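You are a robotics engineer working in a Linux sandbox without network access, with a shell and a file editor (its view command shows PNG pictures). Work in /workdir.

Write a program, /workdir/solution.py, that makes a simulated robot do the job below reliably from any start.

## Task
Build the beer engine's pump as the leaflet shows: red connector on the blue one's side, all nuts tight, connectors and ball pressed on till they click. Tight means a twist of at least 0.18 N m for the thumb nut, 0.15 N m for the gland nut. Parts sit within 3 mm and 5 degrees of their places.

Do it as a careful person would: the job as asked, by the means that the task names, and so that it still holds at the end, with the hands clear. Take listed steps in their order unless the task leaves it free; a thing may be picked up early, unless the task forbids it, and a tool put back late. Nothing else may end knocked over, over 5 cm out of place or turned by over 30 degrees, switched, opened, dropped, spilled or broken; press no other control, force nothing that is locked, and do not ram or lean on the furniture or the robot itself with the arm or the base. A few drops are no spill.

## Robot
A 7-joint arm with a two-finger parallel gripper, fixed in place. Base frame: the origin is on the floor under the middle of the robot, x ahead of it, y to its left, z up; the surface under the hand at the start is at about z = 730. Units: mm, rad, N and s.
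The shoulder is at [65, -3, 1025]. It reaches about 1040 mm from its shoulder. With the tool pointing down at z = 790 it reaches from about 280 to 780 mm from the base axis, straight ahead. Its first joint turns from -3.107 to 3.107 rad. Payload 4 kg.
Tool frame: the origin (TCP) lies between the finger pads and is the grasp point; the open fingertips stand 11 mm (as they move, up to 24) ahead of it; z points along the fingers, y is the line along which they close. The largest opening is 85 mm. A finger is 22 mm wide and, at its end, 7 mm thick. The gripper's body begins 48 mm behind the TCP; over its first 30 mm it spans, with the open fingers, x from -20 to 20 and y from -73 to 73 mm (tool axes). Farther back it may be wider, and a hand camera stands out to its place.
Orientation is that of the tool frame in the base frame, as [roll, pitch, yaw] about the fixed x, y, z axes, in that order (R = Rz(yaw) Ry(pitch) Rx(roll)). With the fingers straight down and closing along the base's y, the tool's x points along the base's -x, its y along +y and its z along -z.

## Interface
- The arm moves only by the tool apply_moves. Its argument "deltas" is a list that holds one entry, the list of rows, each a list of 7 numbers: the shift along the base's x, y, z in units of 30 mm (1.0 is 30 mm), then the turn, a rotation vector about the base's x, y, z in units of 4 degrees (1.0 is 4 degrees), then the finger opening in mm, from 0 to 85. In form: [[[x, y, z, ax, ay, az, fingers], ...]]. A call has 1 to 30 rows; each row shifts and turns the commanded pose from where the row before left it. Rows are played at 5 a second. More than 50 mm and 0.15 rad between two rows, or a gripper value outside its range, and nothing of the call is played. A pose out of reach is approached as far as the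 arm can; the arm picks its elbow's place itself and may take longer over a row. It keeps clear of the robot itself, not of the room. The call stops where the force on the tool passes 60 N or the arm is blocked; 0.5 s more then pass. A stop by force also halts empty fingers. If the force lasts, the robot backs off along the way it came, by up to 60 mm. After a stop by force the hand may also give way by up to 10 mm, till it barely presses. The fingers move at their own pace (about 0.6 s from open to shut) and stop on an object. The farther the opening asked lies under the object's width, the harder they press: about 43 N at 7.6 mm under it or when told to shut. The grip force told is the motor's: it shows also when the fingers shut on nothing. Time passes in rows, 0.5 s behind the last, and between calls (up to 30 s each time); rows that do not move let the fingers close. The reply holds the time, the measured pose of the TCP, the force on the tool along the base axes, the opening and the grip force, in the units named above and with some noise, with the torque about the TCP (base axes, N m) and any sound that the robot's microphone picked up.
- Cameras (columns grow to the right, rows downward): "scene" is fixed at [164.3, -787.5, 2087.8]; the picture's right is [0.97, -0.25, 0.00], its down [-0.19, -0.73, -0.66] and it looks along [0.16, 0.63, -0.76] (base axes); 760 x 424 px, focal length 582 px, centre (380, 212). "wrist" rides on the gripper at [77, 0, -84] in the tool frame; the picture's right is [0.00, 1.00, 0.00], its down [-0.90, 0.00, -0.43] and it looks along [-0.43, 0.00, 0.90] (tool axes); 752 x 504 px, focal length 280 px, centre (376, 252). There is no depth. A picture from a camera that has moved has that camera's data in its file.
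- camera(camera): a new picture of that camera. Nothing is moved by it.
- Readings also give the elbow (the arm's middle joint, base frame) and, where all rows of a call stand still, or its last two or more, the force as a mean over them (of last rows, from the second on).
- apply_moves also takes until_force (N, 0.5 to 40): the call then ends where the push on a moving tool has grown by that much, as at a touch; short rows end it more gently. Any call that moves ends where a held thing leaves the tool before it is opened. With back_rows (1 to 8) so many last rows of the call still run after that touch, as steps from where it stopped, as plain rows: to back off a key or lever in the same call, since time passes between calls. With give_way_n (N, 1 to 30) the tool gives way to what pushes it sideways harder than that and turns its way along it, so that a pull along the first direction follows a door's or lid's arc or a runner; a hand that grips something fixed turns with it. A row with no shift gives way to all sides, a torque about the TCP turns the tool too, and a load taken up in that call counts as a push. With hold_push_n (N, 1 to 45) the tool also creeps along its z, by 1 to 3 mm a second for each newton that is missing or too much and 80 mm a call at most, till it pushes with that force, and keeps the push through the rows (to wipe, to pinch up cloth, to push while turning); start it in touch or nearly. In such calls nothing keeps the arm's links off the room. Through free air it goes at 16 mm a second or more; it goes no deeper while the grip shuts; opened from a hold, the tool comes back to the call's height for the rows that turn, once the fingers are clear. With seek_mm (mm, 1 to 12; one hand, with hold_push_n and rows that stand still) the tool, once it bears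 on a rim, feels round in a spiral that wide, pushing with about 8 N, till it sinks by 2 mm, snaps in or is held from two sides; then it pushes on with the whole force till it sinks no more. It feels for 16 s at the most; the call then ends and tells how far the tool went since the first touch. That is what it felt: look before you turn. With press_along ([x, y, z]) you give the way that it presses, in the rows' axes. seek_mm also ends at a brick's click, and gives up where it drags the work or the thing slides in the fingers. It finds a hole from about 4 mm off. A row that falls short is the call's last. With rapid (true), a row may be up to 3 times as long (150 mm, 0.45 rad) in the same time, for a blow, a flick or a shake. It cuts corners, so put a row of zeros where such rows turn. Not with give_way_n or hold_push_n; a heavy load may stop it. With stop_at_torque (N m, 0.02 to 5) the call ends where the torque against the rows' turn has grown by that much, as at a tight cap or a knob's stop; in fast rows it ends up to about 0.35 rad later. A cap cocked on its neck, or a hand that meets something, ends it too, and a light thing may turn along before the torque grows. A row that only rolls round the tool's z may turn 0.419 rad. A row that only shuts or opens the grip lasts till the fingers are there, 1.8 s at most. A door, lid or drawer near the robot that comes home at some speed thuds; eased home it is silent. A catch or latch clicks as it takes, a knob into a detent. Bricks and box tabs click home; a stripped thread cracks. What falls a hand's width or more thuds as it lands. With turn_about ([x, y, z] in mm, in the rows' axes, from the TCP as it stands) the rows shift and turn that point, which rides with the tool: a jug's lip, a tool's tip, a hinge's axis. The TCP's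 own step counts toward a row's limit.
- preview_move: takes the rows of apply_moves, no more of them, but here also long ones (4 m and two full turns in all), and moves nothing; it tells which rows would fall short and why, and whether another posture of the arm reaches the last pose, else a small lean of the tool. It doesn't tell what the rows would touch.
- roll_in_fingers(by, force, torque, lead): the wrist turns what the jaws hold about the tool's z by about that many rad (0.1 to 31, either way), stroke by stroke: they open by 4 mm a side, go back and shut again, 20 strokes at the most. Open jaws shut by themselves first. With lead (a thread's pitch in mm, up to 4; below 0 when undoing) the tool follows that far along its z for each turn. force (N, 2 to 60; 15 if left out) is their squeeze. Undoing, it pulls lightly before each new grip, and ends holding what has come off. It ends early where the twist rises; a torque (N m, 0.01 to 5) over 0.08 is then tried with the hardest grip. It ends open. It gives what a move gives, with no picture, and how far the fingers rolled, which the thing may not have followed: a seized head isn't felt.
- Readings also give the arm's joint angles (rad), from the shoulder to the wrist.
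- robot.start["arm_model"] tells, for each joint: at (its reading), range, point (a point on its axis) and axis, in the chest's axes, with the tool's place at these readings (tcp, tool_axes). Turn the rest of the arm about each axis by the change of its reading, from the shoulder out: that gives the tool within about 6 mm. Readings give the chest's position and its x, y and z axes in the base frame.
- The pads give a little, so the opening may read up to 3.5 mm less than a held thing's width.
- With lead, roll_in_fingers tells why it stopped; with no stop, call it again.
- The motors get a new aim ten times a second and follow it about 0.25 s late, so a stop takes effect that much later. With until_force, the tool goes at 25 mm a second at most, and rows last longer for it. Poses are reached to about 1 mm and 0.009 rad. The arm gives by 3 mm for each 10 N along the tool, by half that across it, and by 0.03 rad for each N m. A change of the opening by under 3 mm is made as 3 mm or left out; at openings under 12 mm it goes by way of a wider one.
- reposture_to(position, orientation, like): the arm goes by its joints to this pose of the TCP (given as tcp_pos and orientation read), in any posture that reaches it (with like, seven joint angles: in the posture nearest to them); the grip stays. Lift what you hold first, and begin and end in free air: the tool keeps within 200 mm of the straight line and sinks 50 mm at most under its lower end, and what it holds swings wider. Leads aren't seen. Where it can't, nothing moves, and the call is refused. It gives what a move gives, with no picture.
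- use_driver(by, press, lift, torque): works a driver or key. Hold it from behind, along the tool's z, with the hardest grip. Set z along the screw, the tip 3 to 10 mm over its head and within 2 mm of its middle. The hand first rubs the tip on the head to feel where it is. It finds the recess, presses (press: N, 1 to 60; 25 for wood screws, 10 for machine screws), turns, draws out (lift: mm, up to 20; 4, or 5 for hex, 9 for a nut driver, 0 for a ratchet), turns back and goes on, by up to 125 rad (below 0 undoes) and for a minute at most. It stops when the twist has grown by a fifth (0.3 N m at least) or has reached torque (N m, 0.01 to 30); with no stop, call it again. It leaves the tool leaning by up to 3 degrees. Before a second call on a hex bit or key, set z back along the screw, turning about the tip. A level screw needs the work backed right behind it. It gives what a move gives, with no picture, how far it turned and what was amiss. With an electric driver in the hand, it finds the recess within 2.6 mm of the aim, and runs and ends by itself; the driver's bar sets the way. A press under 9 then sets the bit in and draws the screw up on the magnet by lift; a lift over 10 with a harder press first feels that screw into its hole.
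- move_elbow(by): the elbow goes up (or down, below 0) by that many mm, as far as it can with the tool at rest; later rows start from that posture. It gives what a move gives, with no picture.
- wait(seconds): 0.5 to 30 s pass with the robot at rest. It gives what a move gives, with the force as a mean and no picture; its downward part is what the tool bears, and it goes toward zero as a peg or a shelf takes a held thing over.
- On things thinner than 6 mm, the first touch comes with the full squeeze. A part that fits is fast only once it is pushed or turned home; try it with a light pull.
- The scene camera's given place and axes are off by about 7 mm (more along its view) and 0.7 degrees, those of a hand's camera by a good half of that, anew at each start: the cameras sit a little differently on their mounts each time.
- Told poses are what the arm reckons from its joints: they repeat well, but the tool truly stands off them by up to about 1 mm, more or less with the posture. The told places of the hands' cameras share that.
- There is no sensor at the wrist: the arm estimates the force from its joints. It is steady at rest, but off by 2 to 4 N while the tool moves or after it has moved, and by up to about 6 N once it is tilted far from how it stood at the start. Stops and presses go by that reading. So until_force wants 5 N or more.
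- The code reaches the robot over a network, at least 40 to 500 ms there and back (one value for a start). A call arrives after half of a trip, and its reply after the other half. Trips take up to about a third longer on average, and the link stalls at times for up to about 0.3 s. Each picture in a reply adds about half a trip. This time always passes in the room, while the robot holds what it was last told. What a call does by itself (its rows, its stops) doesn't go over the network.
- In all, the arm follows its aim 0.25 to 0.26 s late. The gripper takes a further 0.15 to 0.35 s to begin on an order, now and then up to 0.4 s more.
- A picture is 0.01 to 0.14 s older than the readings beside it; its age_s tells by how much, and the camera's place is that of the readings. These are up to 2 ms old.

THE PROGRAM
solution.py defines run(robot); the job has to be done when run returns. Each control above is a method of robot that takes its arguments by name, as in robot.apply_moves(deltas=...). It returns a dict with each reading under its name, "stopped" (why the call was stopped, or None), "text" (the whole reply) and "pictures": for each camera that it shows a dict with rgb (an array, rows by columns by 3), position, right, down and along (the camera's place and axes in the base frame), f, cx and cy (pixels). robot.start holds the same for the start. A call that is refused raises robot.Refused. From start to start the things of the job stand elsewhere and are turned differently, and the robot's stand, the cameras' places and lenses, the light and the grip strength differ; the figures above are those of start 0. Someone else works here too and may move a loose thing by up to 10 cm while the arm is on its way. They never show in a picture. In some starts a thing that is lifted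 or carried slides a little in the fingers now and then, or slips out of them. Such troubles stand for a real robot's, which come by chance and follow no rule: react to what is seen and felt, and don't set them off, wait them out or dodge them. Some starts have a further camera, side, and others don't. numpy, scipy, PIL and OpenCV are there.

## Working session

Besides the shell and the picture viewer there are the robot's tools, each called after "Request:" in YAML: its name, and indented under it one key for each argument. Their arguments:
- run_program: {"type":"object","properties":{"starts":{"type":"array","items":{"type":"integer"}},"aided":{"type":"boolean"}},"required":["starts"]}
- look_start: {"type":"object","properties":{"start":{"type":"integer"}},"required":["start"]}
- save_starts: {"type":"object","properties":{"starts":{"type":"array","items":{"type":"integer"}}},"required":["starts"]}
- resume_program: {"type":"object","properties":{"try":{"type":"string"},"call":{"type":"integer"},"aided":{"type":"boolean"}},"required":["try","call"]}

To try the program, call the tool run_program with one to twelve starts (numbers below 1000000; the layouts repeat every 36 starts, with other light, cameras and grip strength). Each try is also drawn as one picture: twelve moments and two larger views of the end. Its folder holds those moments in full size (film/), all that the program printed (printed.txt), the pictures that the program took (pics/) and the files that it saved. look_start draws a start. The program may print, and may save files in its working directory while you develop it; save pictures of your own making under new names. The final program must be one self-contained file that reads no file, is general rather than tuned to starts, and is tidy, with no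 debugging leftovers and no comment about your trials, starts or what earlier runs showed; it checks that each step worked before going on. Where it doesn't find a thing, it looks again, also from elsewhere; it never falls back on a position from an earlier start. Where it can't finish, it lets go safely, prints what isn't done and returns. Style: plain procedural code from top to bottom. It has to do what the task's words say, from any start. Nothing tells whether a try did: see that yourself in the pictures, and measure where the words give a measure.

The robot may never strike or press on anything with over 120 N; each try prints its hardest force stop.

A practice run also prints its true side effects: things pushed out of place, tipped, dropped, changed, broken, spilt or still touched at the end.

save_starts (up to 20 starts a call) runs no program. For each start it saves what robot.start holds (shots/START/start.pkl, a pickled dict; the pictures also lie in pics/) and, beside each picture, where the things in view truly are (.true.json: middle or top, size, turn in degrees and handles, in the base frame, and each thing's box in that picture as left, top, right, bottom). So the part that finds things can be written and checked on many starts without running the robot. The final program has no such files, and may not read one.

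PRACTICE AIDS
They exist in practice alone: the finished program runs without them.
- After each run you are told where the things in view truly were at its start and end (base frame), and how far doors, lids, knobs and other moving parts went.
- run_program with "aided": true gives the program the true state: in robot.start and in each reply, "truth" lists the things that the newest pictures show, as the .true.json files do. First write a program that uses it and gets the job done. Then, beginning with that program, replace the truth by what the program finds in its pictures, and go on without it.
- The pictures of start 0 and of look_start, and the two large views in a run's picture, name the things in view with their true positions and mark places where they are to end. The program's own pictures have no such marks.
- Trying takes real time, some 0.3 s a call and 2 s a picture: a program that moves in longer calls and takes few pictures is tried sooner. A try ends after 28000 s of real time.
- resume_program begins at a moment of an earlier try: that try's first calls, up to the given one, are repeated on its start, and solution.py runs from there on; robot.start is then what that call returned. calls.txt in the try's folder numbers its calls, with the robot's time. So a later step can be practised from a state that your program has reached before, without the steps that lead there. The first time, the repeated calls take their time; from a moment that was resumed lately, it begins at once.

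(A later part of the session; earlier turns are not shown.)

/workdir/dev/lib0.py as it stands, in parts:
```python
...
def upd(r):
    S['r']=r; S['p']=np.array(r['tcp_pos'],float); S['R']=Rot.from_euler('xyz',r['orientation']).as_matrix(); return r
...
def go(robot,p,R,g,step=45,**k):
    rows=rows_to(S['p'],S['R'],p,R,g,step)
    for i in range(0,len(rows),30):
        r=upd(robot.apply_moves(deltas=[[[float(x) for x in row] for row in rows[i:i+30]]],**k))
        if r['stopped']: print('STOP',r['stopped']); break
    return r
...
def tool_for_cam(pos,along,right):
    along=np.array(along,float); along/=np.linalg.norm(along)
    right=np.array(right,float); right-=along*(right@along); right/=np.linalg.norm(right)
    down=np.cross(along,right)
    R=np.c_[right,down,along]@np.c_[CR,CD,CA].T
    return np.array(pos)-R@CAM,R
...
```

Request:
run_program:
  starts: [13]

```text
start 13: the program ran to its end; ended at 27 s after 18 calls; force stops 0; side effects: none; picture: runs/004_start13/film.png
truly, at the start (base frame, mm): pump base middle [353.0, 294.0, 808.0], turned -46.0 degrees; foot valve middle [498.0, 595.0, 743.0], turned -128.0 degrees; bottom seal middle [140.0, 463.0, 734.0], turned 146.0 degrees; pump barrel middle [410.0, 432.0, 777.0], turned 20.0 degrees; piston middle [374.0, 504.0, 810.0], turned 154.0 degrees; flap valve middle [278.0, 391.0, 736.0], turned 128.0 degrees; top seal middle [29.0, 642.0, 734.0], turned 36.0 degrees; top block middle [550.0, 324.0, 747.0], turned -137.0 degrees; gland seal middle [636.0, 115.0, 734.0], turned -40.0 degrees; thumb nut middle [609.0, 533.0, 737.0], turned 101.0 degrees; thumb nut middle [530.0, 153.0, 737.0], turned 158.0 degrees; thumb nut middle [439.0, 213.0, 737.0], turned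 54.0 degrees; thumb nut middle [700.0, 300.0, 737.0], turned 157.0 degrees; gland nut middle [642.0, 9.0, 741.0], turned 37.0 degrees; rod ball middle [616.0, 385.0, 739.0], turned -27.0 degrees; inlet connector middle [464.0, 109.0, 739.0], turned -51.0 degrees
truly, at the end (base frame, mm): pump base middle [353.0, 294.0, 808.0], turned -46.0 degrees; foot valve middle [498.0, 595.0, 743.0], turned -128.0 degrees; pump barrel middle [410.0, 432.0, 777.0], turned 20.0 degrees; piston middle [374.0, 504.0, 810.0], turned 154.0 degrees; flap valve middle [278.0, 391.0, 736.0], turned 128.0 degrees; top seal middle [29.0, 642.0, 734.0], turned 36.0 degrees; top block middle [550.0, 324.0, 747.0], turned -137.0 degrees; gland seal middle [636.0, 115.0, 734.0], turned -40.0 degrees; thumb nut middle [609.0, 533.0, 737.0], turned 101.0 degrees; thumb nut middle [530.0, 153.0, 737.0], turned 158.0 degrees; thumb nut middle [439.0, 213.0, 737.0], turned 54.0 degrees; thumb nut middle [700.0, 300.0, 737.0], turned 157.0 degrees; gland nut middle [642.0, 9.0, 741.0], turned 37.0 degrees; rod ball middle [616.0, 385.0, 739.0], turned -27.0 degrees; inlet connector middle [464.0, 109.0, 739.0], turned -51.0 degrees; outlet connector middle [672.0, 225.0, 739.0], turned 132.0 degrees
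 0.0, 0.0], [0.0, 1.0, 0.0], [0.0, 0.0, 1.0]]
[536.93096696 707.49099141 927.09701658] time: 17.8
tcp_pos: [530.7, 619.8, 983.2]
orientation: [3.115, 0.295, -2.464]
wrist_force: [-0.2, 0.7, -2.0]
moment: [0.03, -0.02, 0.05]
gripper_width: 85.2
grip_force: 0.1
joint angles: [0.942, 1.199, 0.162, 0.038, -0.11, 1.614, 2.896]
elbow: [294.8, 314.1, 1176.9]
out of reach, approached as far as the arm can: row 1 (row 1: joint 4 at its end (1 is at the shoulder); short by 33.0 mm and 0.052 rad)
joints allow a turn about the tool's z of: [5.934, 0.0]
chest position: [0.1, -0.1, 1024.7]
chest axes: [[1.0, 0.0, 0.0], [0.0, 1.0, 0.0], [0.0, 0.0, 1.0]]
[524.87503774 695.20483026 875.03125737] time: 20.6
tcp_pos: [529.9, 621.3, 979.6]
orientation: [3.115, 0.293, -2.464]
wrist_force: [0.5, 0.1, -0.4]
moment: [0.08, 0.13, -0.01]
gripper_width: 85.2
grip_force: 0.1
joint angles: [0.948, 1.183, 0.161, 0.084, -0.108, 1.585, 2.897]
elbow: [292.0, 314.2, 1183.1]
out of reach, approached as far as the arm can: row 1 (row 1: joint 4 at its end (1 is at the shoulder); short by 40.0 mm and 0.087 rad)
joints allow a turn about the tool's z of: [5.934, 0.0]
chest position: [0.1, -0.1, 1024.7]
chest axes: [[1.0, 0.0, 0.0], [0.0, 1.0, 0.0], [0.0, 0.0, 1.0]]
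[624.80182988 597.15057889 875.03125737] time: 22.9
tcp_pos: [533.6, 619.3, 973.9]
orientation: [3.117, 0.288, -2.458]
wrist_force: [-0.2, 1.2, -0.8]
moment: [-0.08, -0.02, 0.14]
gripper_width: 85.2
grip_force: 0.0
joint angles: [0.939, 1.211, 0.183, 0.037, -0.134, 1.609, 2.906]
elbow: [298.0, 314.9, 1172.0]
out of reach, approached as far as the arm can: row 1 (row 1: joint 4 at its end (1 is at the shoulder); short by 30.0 mm and 0.07 rad)
joints allow a turn about the tool's z of: [5.934, 0.0]
chest position: [0.1, -0.1, 1024.7]
chest axes: [[1.0, 0.0, 0.0], [0.0, 1.0, 0.0], [0.0, 0.0, 1.0]]
[724.72862202 499.09632752 875.03125737] time: 26.1
tcp_pos: [547.5, 607.7, 964.8]
orientation: [3.121, 0.276, -2.447]
wrist_force: [-0.4, 0.7, -0.1]
moment: [0.0, 0.18, 0.1]
gripper_width: 85.2
grip_force: 0.1
joint angles: [0.913, 1.22, 0.276, 0.038, -0.237, 1.611, 2.943]
elbow: [306.0, 310.0, 1167.2]
out of reach, approached as far as the arm can: row 1 (row 1: joint 4 at its end (1 is at the shoulder); short by 21.0 mm and 0.035 rad)
joints allow a turn about the tool's z of: [5.934, 0.0]
chest position: [0.1, -0.1, 1024.7]
chest axes: [[1.0, 0.0, 0.0], [0.0, 1.0, 0.0], [0.0, 0.0, 1.0]]
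dict_keys(['stopped', 'text', 'taken', 'pictures'])
```

```bash
cd /workdir; ls runs/004_start13 runs/004_start13/pics; head -60 runs/004_start13/printed.txt; cat runs/004_start13/calls.txt | head
```

```text
runs/004_start13:
calls.txt
film
film.png
pics
printed.txt
solution.py

runs/004_start13/pics:
000_scene.json
000_scene.png
000_side.json
000_side.png
000_wrist.json
000_wrist.png
002_wrist.json
002_wrist.png
005_wrist.json
005_wrist.png
007_wrist.json
007_wrist.png
010_wrist.json
010_wrist.png
012_wrist.json
012_wrist.png
014_wrist.json
014_wrist.png
017_wrist.json
017_wrist.png
019_wrist.json
019_wrist.png
022_wrist.json
022_wrist.png
[457.12780913 726.10850579 730.        ] [755.47439397 433.35267526 730.        ] [ 0.7137628  -0.70038751  0.        ] [0.31796928 0.32404153 0.89100652] [-0.62404984 -0.63596731  0.4539905 ]
[554.24933529 725.1400884  998.74767355] time: 4.2
tcp_pos: [451.1, 655.0, 994.8]
orientation: [3.11, 0.269, -2.529]
wrist_force: [0.6, 0.5, -0.7]
moment: [0.13, 0.14, 0.04]
gripper_width: 85.2
grip_force: 0.1
joint angles: [1.066, 1.18, -0.016, 0.04, 0.106, 1.663, 2.71]
elbow: [253.1, 337.9, 1185.0]
out of reach, approached as far as the arm can: row 11 (row 11: joint 4 at its end (1 is at the shoulder); short by 38.0 mm and 0.052 rad)
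joints allow a turn about the tool's z of: [5.76, -0.349]
chest position: [0.1, -0.1, 1024.7]
chest axes: [[1.0, 0.0, 0.0], [0.0, 1.0, 0.0], [0.0, 0.0, 1.0]]
[654.17612744 627.08583703 998.74767355] time: 7.2
tcp_pos: [470.1, 651.2, 994.1]
orientation: [3.112, 0.286, -2.51]
wrist_force: [-0.6, 0.5, 0.0]
moment: [-0.04, 0.07, -0.05]
gripper_width: 85.2
grip_force: 0.1
joint angles: [1.042, 1.183, 0.07, 0.038, 0.016, 1.646, 2.756]
elbow: [260.9, 334.1, 1183.0]
out of reach, approached as far as the arm can: row 1 (row 1: joint 4 at its end (1 is at the shoulder); short by 21.0 mm and 0.017 rad)
joints allow a turn about the tool's z of: [5.76, -0.175]
chest position: [0.1, -0.1, 1024.7]
chest axes: [[1.0, 0.0, 0.0], [0.0, 1.0, 0.0], [0.0, 0.0, 1.0]]
[754.10291958 529.03158566 998.74767355] time: 10.5
tcp_pos: [509.4, 631.9, 993.8]
orientation: [3.114, 0.3, -2.491]
wrist_force: [-0.8, 1.1, -1.1]
moment: [-0.14, 0.08, 0.15]
gripper_width: 85.2
grip_force: 0.0
joint angles: [0.979, 1.185, 0.119, 0.037, -0.049, 1.625, 2.836]
elbow: [282.1, 320.9, 1183.0]
out of reach, approached as far as the arm can: row 2 (row 2: joint 4 at its end (1 is at the shoulder); short by 45.0 mm and 0.017 rad)
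joints allow a turn about the tool's z of: [5.76, -0.175]
chest position: [0.1, -0.1, 1024.7]
chest axes: [[1.0, 0.0, 0.0], [0.0, 1.0, 0.0], [0.0, 0.0, 1.0]]
[736.78455124 511.38248867 927.09701658] time: 13.2
tcp_pos: [527.3, 620.3, 988.1]
orientation: [3.117, 0.295, -2.473]
wrist_force: [0.0, 1.0, -1.5]
moment: [-0.03, 0.03, -0.01]
gripper_width: 85.2
grip_force: 0.0
joint angles: [0.948, 1.19, 0.159, 0.042, -0.101, 1.618, 2.883]
elbow: [292.0, 314.0, 1180.2]
out of reach, approached as far as the arm can: row 1 (row 1: joint 4 at its end (1 is at the shoulder); short by 22.0 mm and 0.017 rad)
joints allow a turn about the tool's z of: [5.934, -0.175]
chest position: [0.1, -0.1, 1024.7]
chest axes: [[1.0, 0.0, 0.0], [0.0, 1.0, 0.0], [0.0, 0.0, 1.0]]
[636.8577591  609.43674004 927.09701658] time: 15.7
tcp_pos: [531.4, 618.6, 985.3]
orientation: [3.114, 0.295, -2.473]
wrist_force: [0.4, 0.8, -1.7]
moment: [0.02, 0.0, 0.11]
gripper_width: 85.2
grip_force: 0.0
1 4.2 s apply_moves
2 4.6 s camera
3 7.2 s apply_moves
4 7.6 s camera
5 10.5 s apply_moves
6 10.9 s camera
7 13.2 s apply_moves
8 13.6 s camera
9 15.7 s apply_moves
10 16.1 s camera
```

View /workdir/runs/004_start13/film.png

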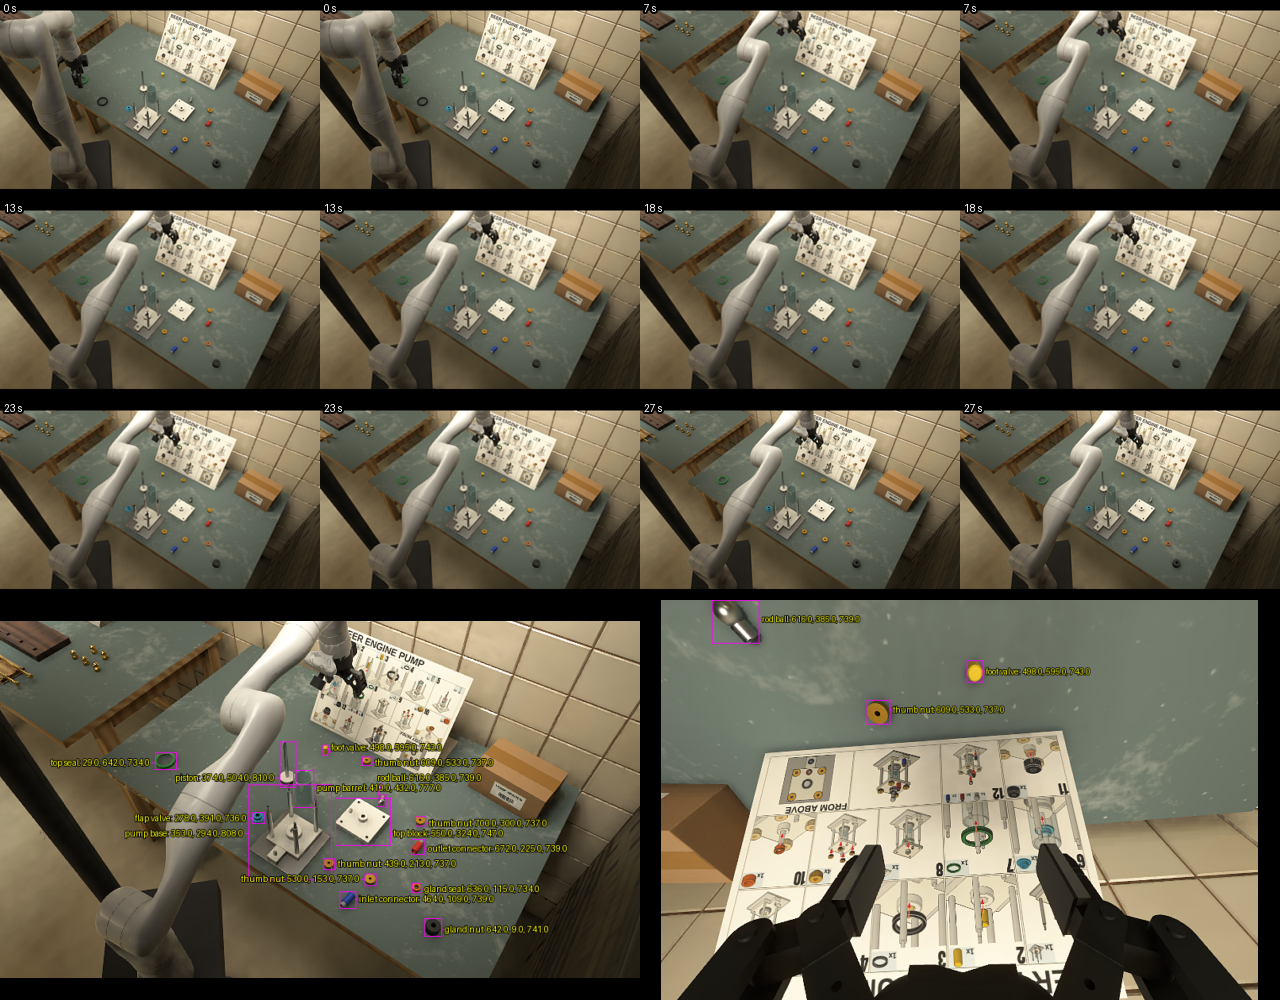

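```bash
cd /workdir; cat > dev/kin.py <<'E'
import numpy as np, pickle
from scipy.spatial.transform import Rotation as Rot
def fk(m,q):
    R=np.eye(3); t=np.zeros(3); pts=[];axs=[]
    for a,p,ax,qi in zip(m['at'],m['point'],m['axis'],q):
        ax=np.array(ax)/np.linalg.norm(ax); p=np.array(p)
        pts.append(R@p+t); axs.append(R@ax)
        Ri=Rot.from_rotvec(ax*(qi-a)).as_matrix()
        t=t+R@(p-Ri@p); R=R@Ri
    return R@np.array(m['tcp'])+t,R@np.array(m['tool_axes']).T,np.array(pts),np.array(axs)
if __name__=='__main__':
  np.set_printoptions(precision=3,suppress=True)
  for s in (0,3,11):
    d=pickle.load(open(f'shots/{s}/start.pkl','rb')); m=d['arm_model']
    p,R,P,A=fk(m,np.zeros(7)); print(p,R,P,A,sep='\n')
    print(fk(m,[0.913, 1.22, 0.276, 0.038, -0.237, 1.611, 2.943])[0]+d['chest position'])
E
python3 dev/kin.py
cat > dev/p1.py <<'E'
def run(robot):
    upd(robot.start)
    a,b=np.array([722,269.5,730]),np.array([755.4,-161,730])
    u=(b-a)/np.linalg.norm(b-a); back=np.cross([0,0,1],u)
    if back@a<0: back=-back
    l=np.radians(27)
    up=back*np.sin(l)+np.array([0,0,np.cos(l)]); n=np.cross(u,up)
    print(a,b,u,up,n)
    for h,ang,ss in ((205,27,(70,210,350)),(130,36,(350,210,70)),(60,48,(70,210,350))):
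        for s in ss:
            t=a+u*s+up*h
            al=back*np.cos(np.radians(ang))-np.array([0,0,np.sin(np.radians(ang))])
            pos,R=tool_for_cam(t-al*165,al,-u)
            r=go(robot,pos,R,85)
            print(pos,r['text'])
            r=robot.camera(camera='wrist')
E
cat dev/lib0.py dev/p1.py > solution.py; python3 -c "
import json
for t in json.load(open('shots/3/pics/000_scene.true.json'))['things']: print(t['name'],t['centre'],t['yaw'])"
```

```text
[  59.883    1.283 1044.686]
[[-1.  0. -0.]
 [-0. -1. -0.]
 [-0. -0.  1.]]
[[  60.       0.    -128.4  ]
 [  60.019   -5.334    0.   ]
 [  60.022  -11.787  210.388]
 [  59.953   -5.386  420.789]
 [  60.022    1.039  629.255]
 [  59.984    1.108  735.185]
 [  59.975    1.303  902.685]]
[[ 0.  0.  1.]
 [ 0.  1.  0.]
 [ 0. -0. -1.]
 [-0.  1.  0.]
 [ 0.  0. -1.]
 [-0.  1.  0.]
 [ 0.  0. -1.]]
[547.488 607.644 965.334]
[  60.111    1.346 1044.611]
[[-1. -0.  0.]
 [ 0. -1. -0.]
 [ 0. -0.  1.]]
[[  60.       0.    -128.4  ]
 [  59.984   -5.36     0.   ]
 [  59.977  -11.716  210.419]
 [  60.024   -5.38   420.755]
 [  60.029    0.975  629.21 ]
 [  60.07     1.229  735.111]
 [  60.088    1.38   902.611]]
[[ 0.  0.  1.]
 [ 0.  1.  0.]
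 [-0. -0. -1.]
 [ 0.  1. -0.]
 [-0.  0. -1.]
 [ 0.  1.  0.]
 [-0.  0. -1.]]
[547.573 607.601 965.437]
[  60.166    1.354 1044.572]
[[-1.  0.  0.]
 [-0. -1.  0.]
 [ 0.  0.  1.]]
[[  60.       0.    -128.4  ]
 [  60.035   -5.334    0.   ]
 [  59.97   -11.741  210.366]
 [  60.009   -5.383  420.752]
 [  59.973    1.034  629.097]
 [  60.049    1.17   735.072]
 [  60.068    1.417  902.472]]
[[ 0.  0.  1.]
 [-0.  1.  0.]
 [ 0. -0. -1.]
 [ 0.  1. -0.]
 [-0. -0. -1.]
 [-0.  1. -0.]
 [-0. -0. -1.]]
[547.181 607.851 965.488]
pump base [490.0, -41.0, 808.0] -99.0
foot valve [582.0, -153.0, 743.0] -107.0
bottom seal [344.0, 151.0, 734.0] 150.0
pump barrel [515.0, 268.0, 777.0] 51.0
piston [366.0, 404.0, 810.0] -130.0
flap valve [552.0, 108.0, 736.0] 111.0
top seal [662.0, 390.0, 734.0] -172.0
top block [389.0, -313.0, 747.0] 9.0
gland seal [317.0, -203.0, 734.0] 27.0
thumb nut [291.0, -73.0, 737.0] -15.0
thumb nut [308.0, 51.0, 737.0] 129.0
thumb nut [622.0, -228.0, 737.0] 156.0
thumb nut [288.0, -282.0, 737.0] -106.0
gland nut [736.0, -283.0, 741.0] 62.0
rod ball [621.0, -146.0, 739.0] -6.0
inlet connector [546.0, -207.0, 739.0] -125.0
```

Request:
run_program:
  starts: [3]

```text
start 3: the program ran to its end; ended at 17 s after 18 calls; force stops 0; side effects: none; picture: runs/005_start3/film.png
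truly, at the start (base frame, mm): pump base middle [490.0, -41.0, 808.0], turned -99.0 degrees; foot valve middle [582.0, -153.0, 743.0], turned -107.0 degrees; bottom seal middle [344.0, 151.0, 734.0], turned 150.0 degrees; pump barrel middle [515.0, 268.0, 777.0], turned 51.0 degrees; piston middle [366.0, 404.0, 810.0], turned -130.0 degrees; flap valve middle [552.0, 108.0, 736.0], turned 111.0 degrees; top seal middle [662.0, 390.0, 734.0], turned -172.0 degrees; top block middle [389.0, -313.0, 747.0], turned 9.0 degrees; gland seal middle [317.0, -203.0, 734.0], turned 27.0 degrees; thumb nut middle [291.0, -73.0, 737.0], turned -15.0 degrees; thumb nut middle [308.0, 51.0, 737.0], turned 129.0 degrees; thumb nut middle [622.0, -228.0, 737.0], turned 156.0 degrees; thumb nut middle [288.0, -282.0, 737.0], turned -106.0 degrees; gland nut middle [736.0, -283.0, 741.0], turned 62.0 degrees; rod ball middle [621.0, -146.0, 739.0], turned -6.0 degrees; inlet connector middle [546.0, -207.0, 739.0], turned -125.0 degrees
truly, at the end (base frame, mm): pump base middle [490.0, -41.0, 808.0], turned -99.0 degrees; foot valve middle [582.0, -153.0, 743.0], turned -107.0 degrees; bottom seal middle [344.0, 151.0, 734.0], turned 150.0 degrees; pump barrel middle [515.0, 268.0, 777.0], turned 51.0 degrees; piston middle [366.0, 404.0, 810.0], turned -130.0 degrees; flap valve middle [552.0, 108.0, 736.0], turned 111.0 degrees; top seal middle [662.0, 390.0, 734.0], turned -172.0 degrees; top block middle [389.0, -313.0, 747.0], turned 9.0 degrees; gland seal middle [317.0, -203.0, 734.0], turned 27.0 degrees; thumb nut middle [291.0, -73.0, 737.0], turned -15.0 degrees; thumb nut middle [308.0, 51.0, 737.0], turned 129.0 degrees; thumb nut middle [622.0, -228.0, 737.0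], turned 156.0 degrees; thumb nut middle [288.0, -282.0, 737.0], turned -106.0 degrees; gland nut middle [736.0, -283.0, 741.0], turned 62.0 degrees; rod ball middle [621.0, -146.0, 739.0], turned -6.0 degrees; inlet connector middle [546.0, -207.0, 739.0], turned -125.0 degrees
low a turn about the tool's z of: [0.698, -6.283]
chest position: [0.1, -0.0, 1024.8]
chest axes: [[1.0, 0.0, 0.0], [0.0, 1.0, 0.0], [0.0, 0.0, 1.0]]
[771.3659053   62.69893531 905.56990043] time: 9.4
tcp_pos: [771.2, 61.6, 904.2]
orientation: [-3.139, 0.498, -3.065]
wrist_force: [0.0, 0.5, 2.7]
moment: [0.06, 0.07, -0.1]
gripper_width: 85.2
grip_force: 0.0
joint angles: [0.421, 0.824, 0.641, 1.332, -0.757, 0.691, -2.635]
elbow: [347.0, 121.0, 1307.9]
joints allow a turn about the tool's z of: [0.524, -6.283]
chest position: [0.1, -0.0, 1024.8]
chest axes: [[1.0, 0.0, 0.0], [0.0, 1.0, 0.0], [0.0, 0.0, 1.0]]
[760.53666007 202.27947639 905.56990043] time: 11.6
tcp_pos: [759.8, 201.8, 904.8]
orientation: [-3.138, 0.489, -3.063]
wrist_force: [-1.9, 0.4, 2.1]
moment: [-0.04, -0.1, -0.13]
gripper_width: 85.2
grip_force: 0.1
joint angles: [0.689, 0.894, 0.754, 1.234, -0.695, 0.752, -2.946]
elbow: [320.0, 205.0, 1285.1]
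joints allow a turn about the tool's z of: [0.175, -6.283]
chest position: [0.1, -0.0, 1024.8]
chest axes: [[1.0, 0.0, 0.0], [0.0, 1.0, 0.0], [0.0, 0.0, 1.0]]
[741.79781581 200.82563806 847.25753976] time: 13.4
tcp_pos: [742.1, 201.2, 847.3]
orientation: [3.14, 0.292, -3.063]
wrist_force: [-1.1, 0.2, 1.9]
moment: [-0.03, -0.06, -0.02]
gripper_width: 85.2
grip_force: 0.1
joint angles: [0.62, 1.009, 0.724, 1.086, -0.677, 0.965, -2.997]
elbow: [356.1, 202.1, 1246.2]
joints allow a turn about the tool's z of: [0.175, -6.283]
chest position: [0.1, -0.0, 1024.8]
chest axes: [[1.0, 0.0, 0.0], [0.0, 1.0, 0.0], [0.0, 0.0, 1.0]]
[752.62706104  61.24509698 847.25753976] time: 15.0
tcp_pos: [752.8, 61.4, 847.8]
orientation: [3.14, 0.285, -3.063]
wrist_force: [-1.8, -0.1, 1.5]
moment: [0.07, -0.08, -0.03]
gripper_width: 85.2
grip_force: 0.1
joint angles: [0.391, 0.962, 0.67, 1.164, -0.7, 0.934, -2.735]
elbow: [384.2, 126.0, 1263.0]
joints allow a turn about the tool's z of: [0.349, -6.283]
chest position: [0.1, -0.0, 1024.8]
chest axes: [[1.0, -0.0001, 0.0], [0.0001, 1.0, 0.0], [0.0, 0.0, 1.0]]
[763.45630627 -78.33544409 847.25753976] time: 16.6
tcp_pos: [762.7, -78.3, 846.5]
orientation: [3.14, 0.283, -3.065]
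wrist_force: [-1.7, -0.2, 0.7]
moment: [0.12, -0.19, -0.08]
gripper_width: 85.2
grip_force: 0.1
joint angles: [0.129, 0.983, 0.625, 1.094, -0.719, 0.981, -2.527]
elbow: [409.8, 39.1, 1255.1]
joints allow a turn about the tool's z of: [0.698, -6.283]
chest position: [0.1, -0.0, 1024.8]
chest axes: [[1.0, -0.0001, 0.0], [0.0001, 1.0, 0.0], [0.0, 0.0, 1.0]]
```

```bash
cd /workdir; python3 -c "
from PIL import Image
import glob
f=sorted(glob.glob('runs/005_start3/pics/*_wrist.png'))[1:]
ims=[Image.open(x).rotate(180).crop((76,100,676,504)).resize((1200,808),Image.LANCZOS) for x in f]
for k,idx in enumerate(((0,1),(2,3),(5,4),(6,7),(8,8))):
  W=Image.new('RGB',(1200,1616))
  for i,j in enumerate(idx): W.paste(ims[j],(0,i*808))
  W.save(f'/tmp/l{k}.png')
"
```

```text
(no output)
```

View /tmp/l0.png

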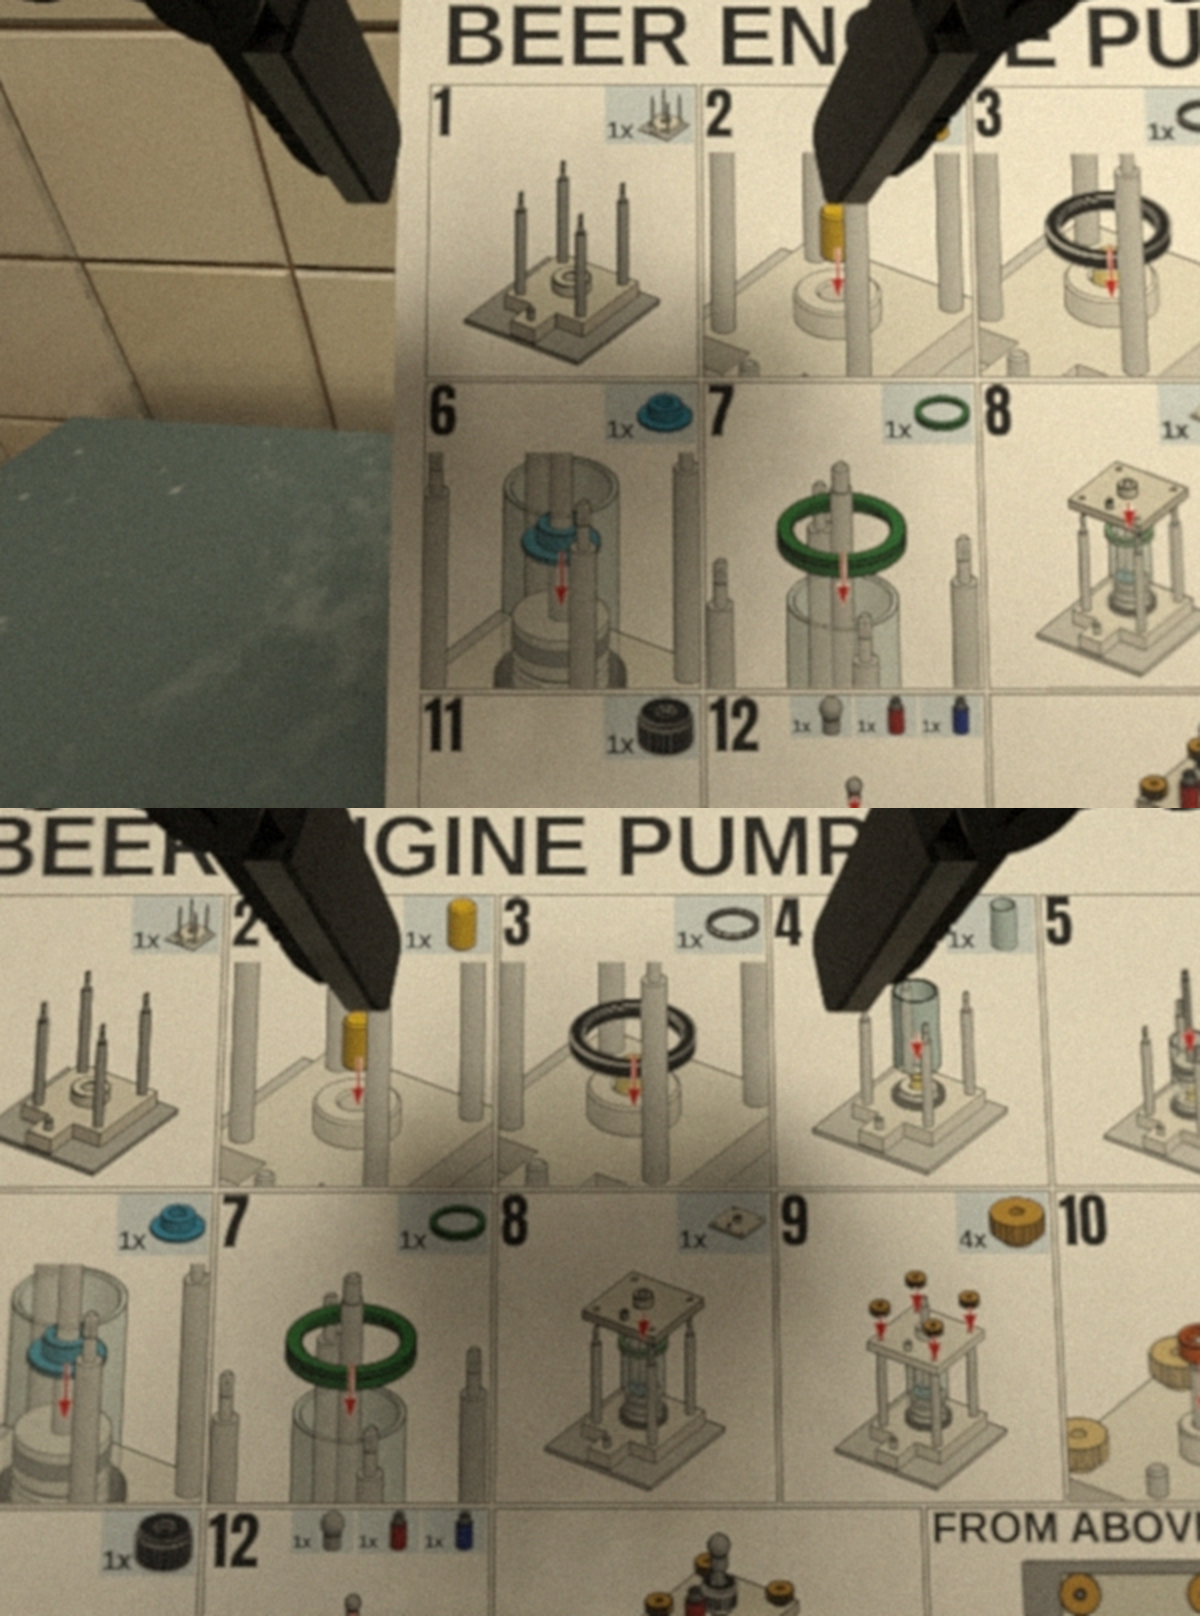

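View /tmp/l1.png

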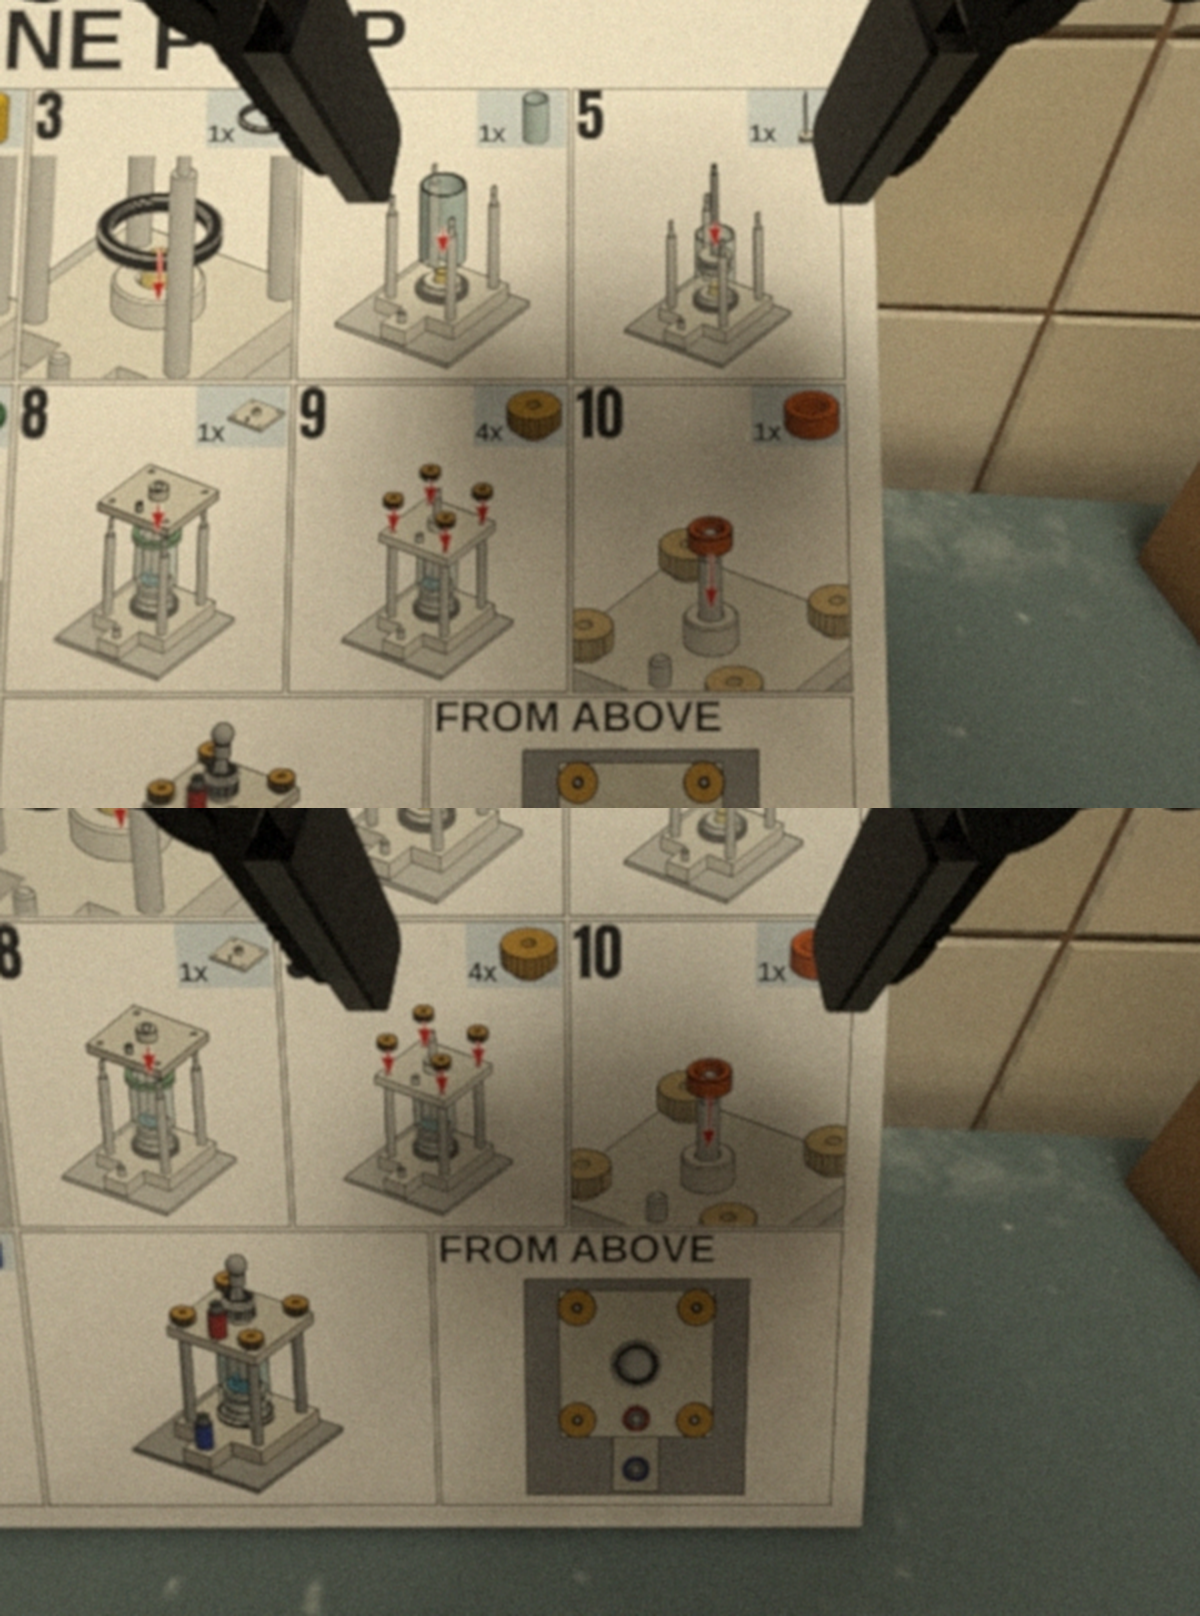

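View /tmp/l3.png

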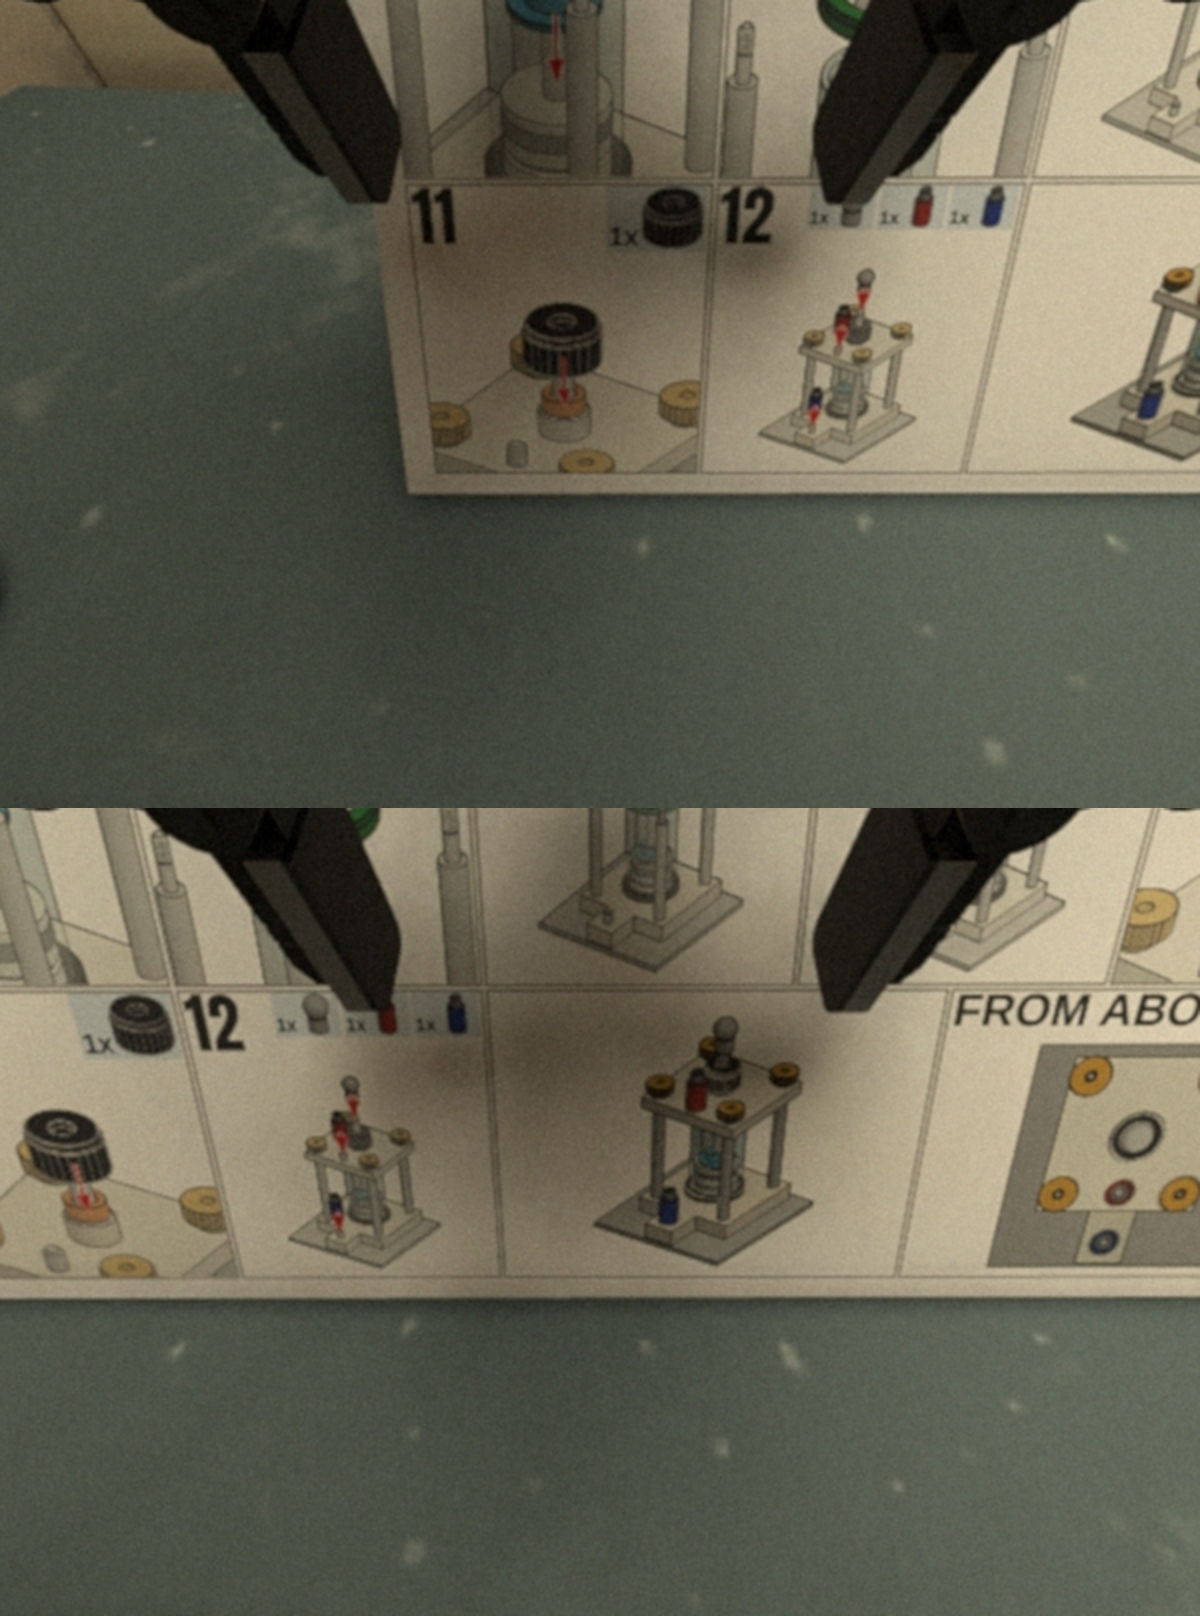

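```bash
cd /workdir; python3 -c "
from PIL import Image, ImageDraw
W=Image.new('RGB',(376*6,252*6))
for s in range(36):
    m=Image.open(f'shots/{s}/pics/000_wrist.png').resize((376,252),Image.LANCZOS); ImageDraw.Draw(m).text((5,5),str(s),fill='red'); W.paste(m,((s%6)*376,(s//6)*252))
W.save('/tmp/a.png')
import cv2,numpy as np
for s in range(36):
    g=cv2.imread(f'shots/{s}/pics/000_wrist.png',0).astype(np.float32)
    a=np.hypot(cv2.Sobel(g,-1,1,0),cv2.Sobel(g,-1,0,1)); b=cv2.GaussianBlur(g,(0,0),1.5); b=np.hypot(cv2.Sobel(b,-1,1,0),cv2.Sobel(b,-1,0,1))
    print(s,round(float(np.percentile(a,99.7)/np.percentile(b,99.7)),2),round(float(np.median(np.abs(g-cv2.medianBlur(g,3)))),2),int(np.median(g[:300])),end=' | ')
"
```

```text
0 1.53 1.0 91 | 1 2.06 0.0 108 | 2 1.86 1.0 92 | 3 1.54 1.0 76 | 4 2.04 1.0 99 | 5 1.84 0.0 97 | 6 2.36 1.0 96 | 7 2.41 1.0 134 | 8 1.99 1.0 110 | 9 1.8 1.0 92 | 10 1.77 0.0 84 | 11 2.03 0.0 97 | 12 1.72 1.0 120 | 13 1.76 1.0 100 | 14 1.73 0.0 125 | 15 2.15 1.0 126 | 16 2.09 0.0 139 | 17 2.5 1.0 82 | 18 2.38 1.0 107 | 19 1.91 0.0 82 | 20 1.56 0.0 87 | 21 2.03 1.0 76 | 22 2.19 0.0 73 | 23 1.58 1.0 80 | 24 2.01 0.0 93 | 25 1.87 1.0 103 | 26 1.64 1.0 112 | 27 1.76 1.0 106 | 28 1.75 1.0 96 | 29 2.25 1.0 89 | 30 1.59 0.0 109 | 31 1.79 0.0 94 | 32 1.88 0.0 117 | 33 2.22 1.0 109 | 34 1.55 1.0 92 | 35 1.66 0.0 72 | 
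```

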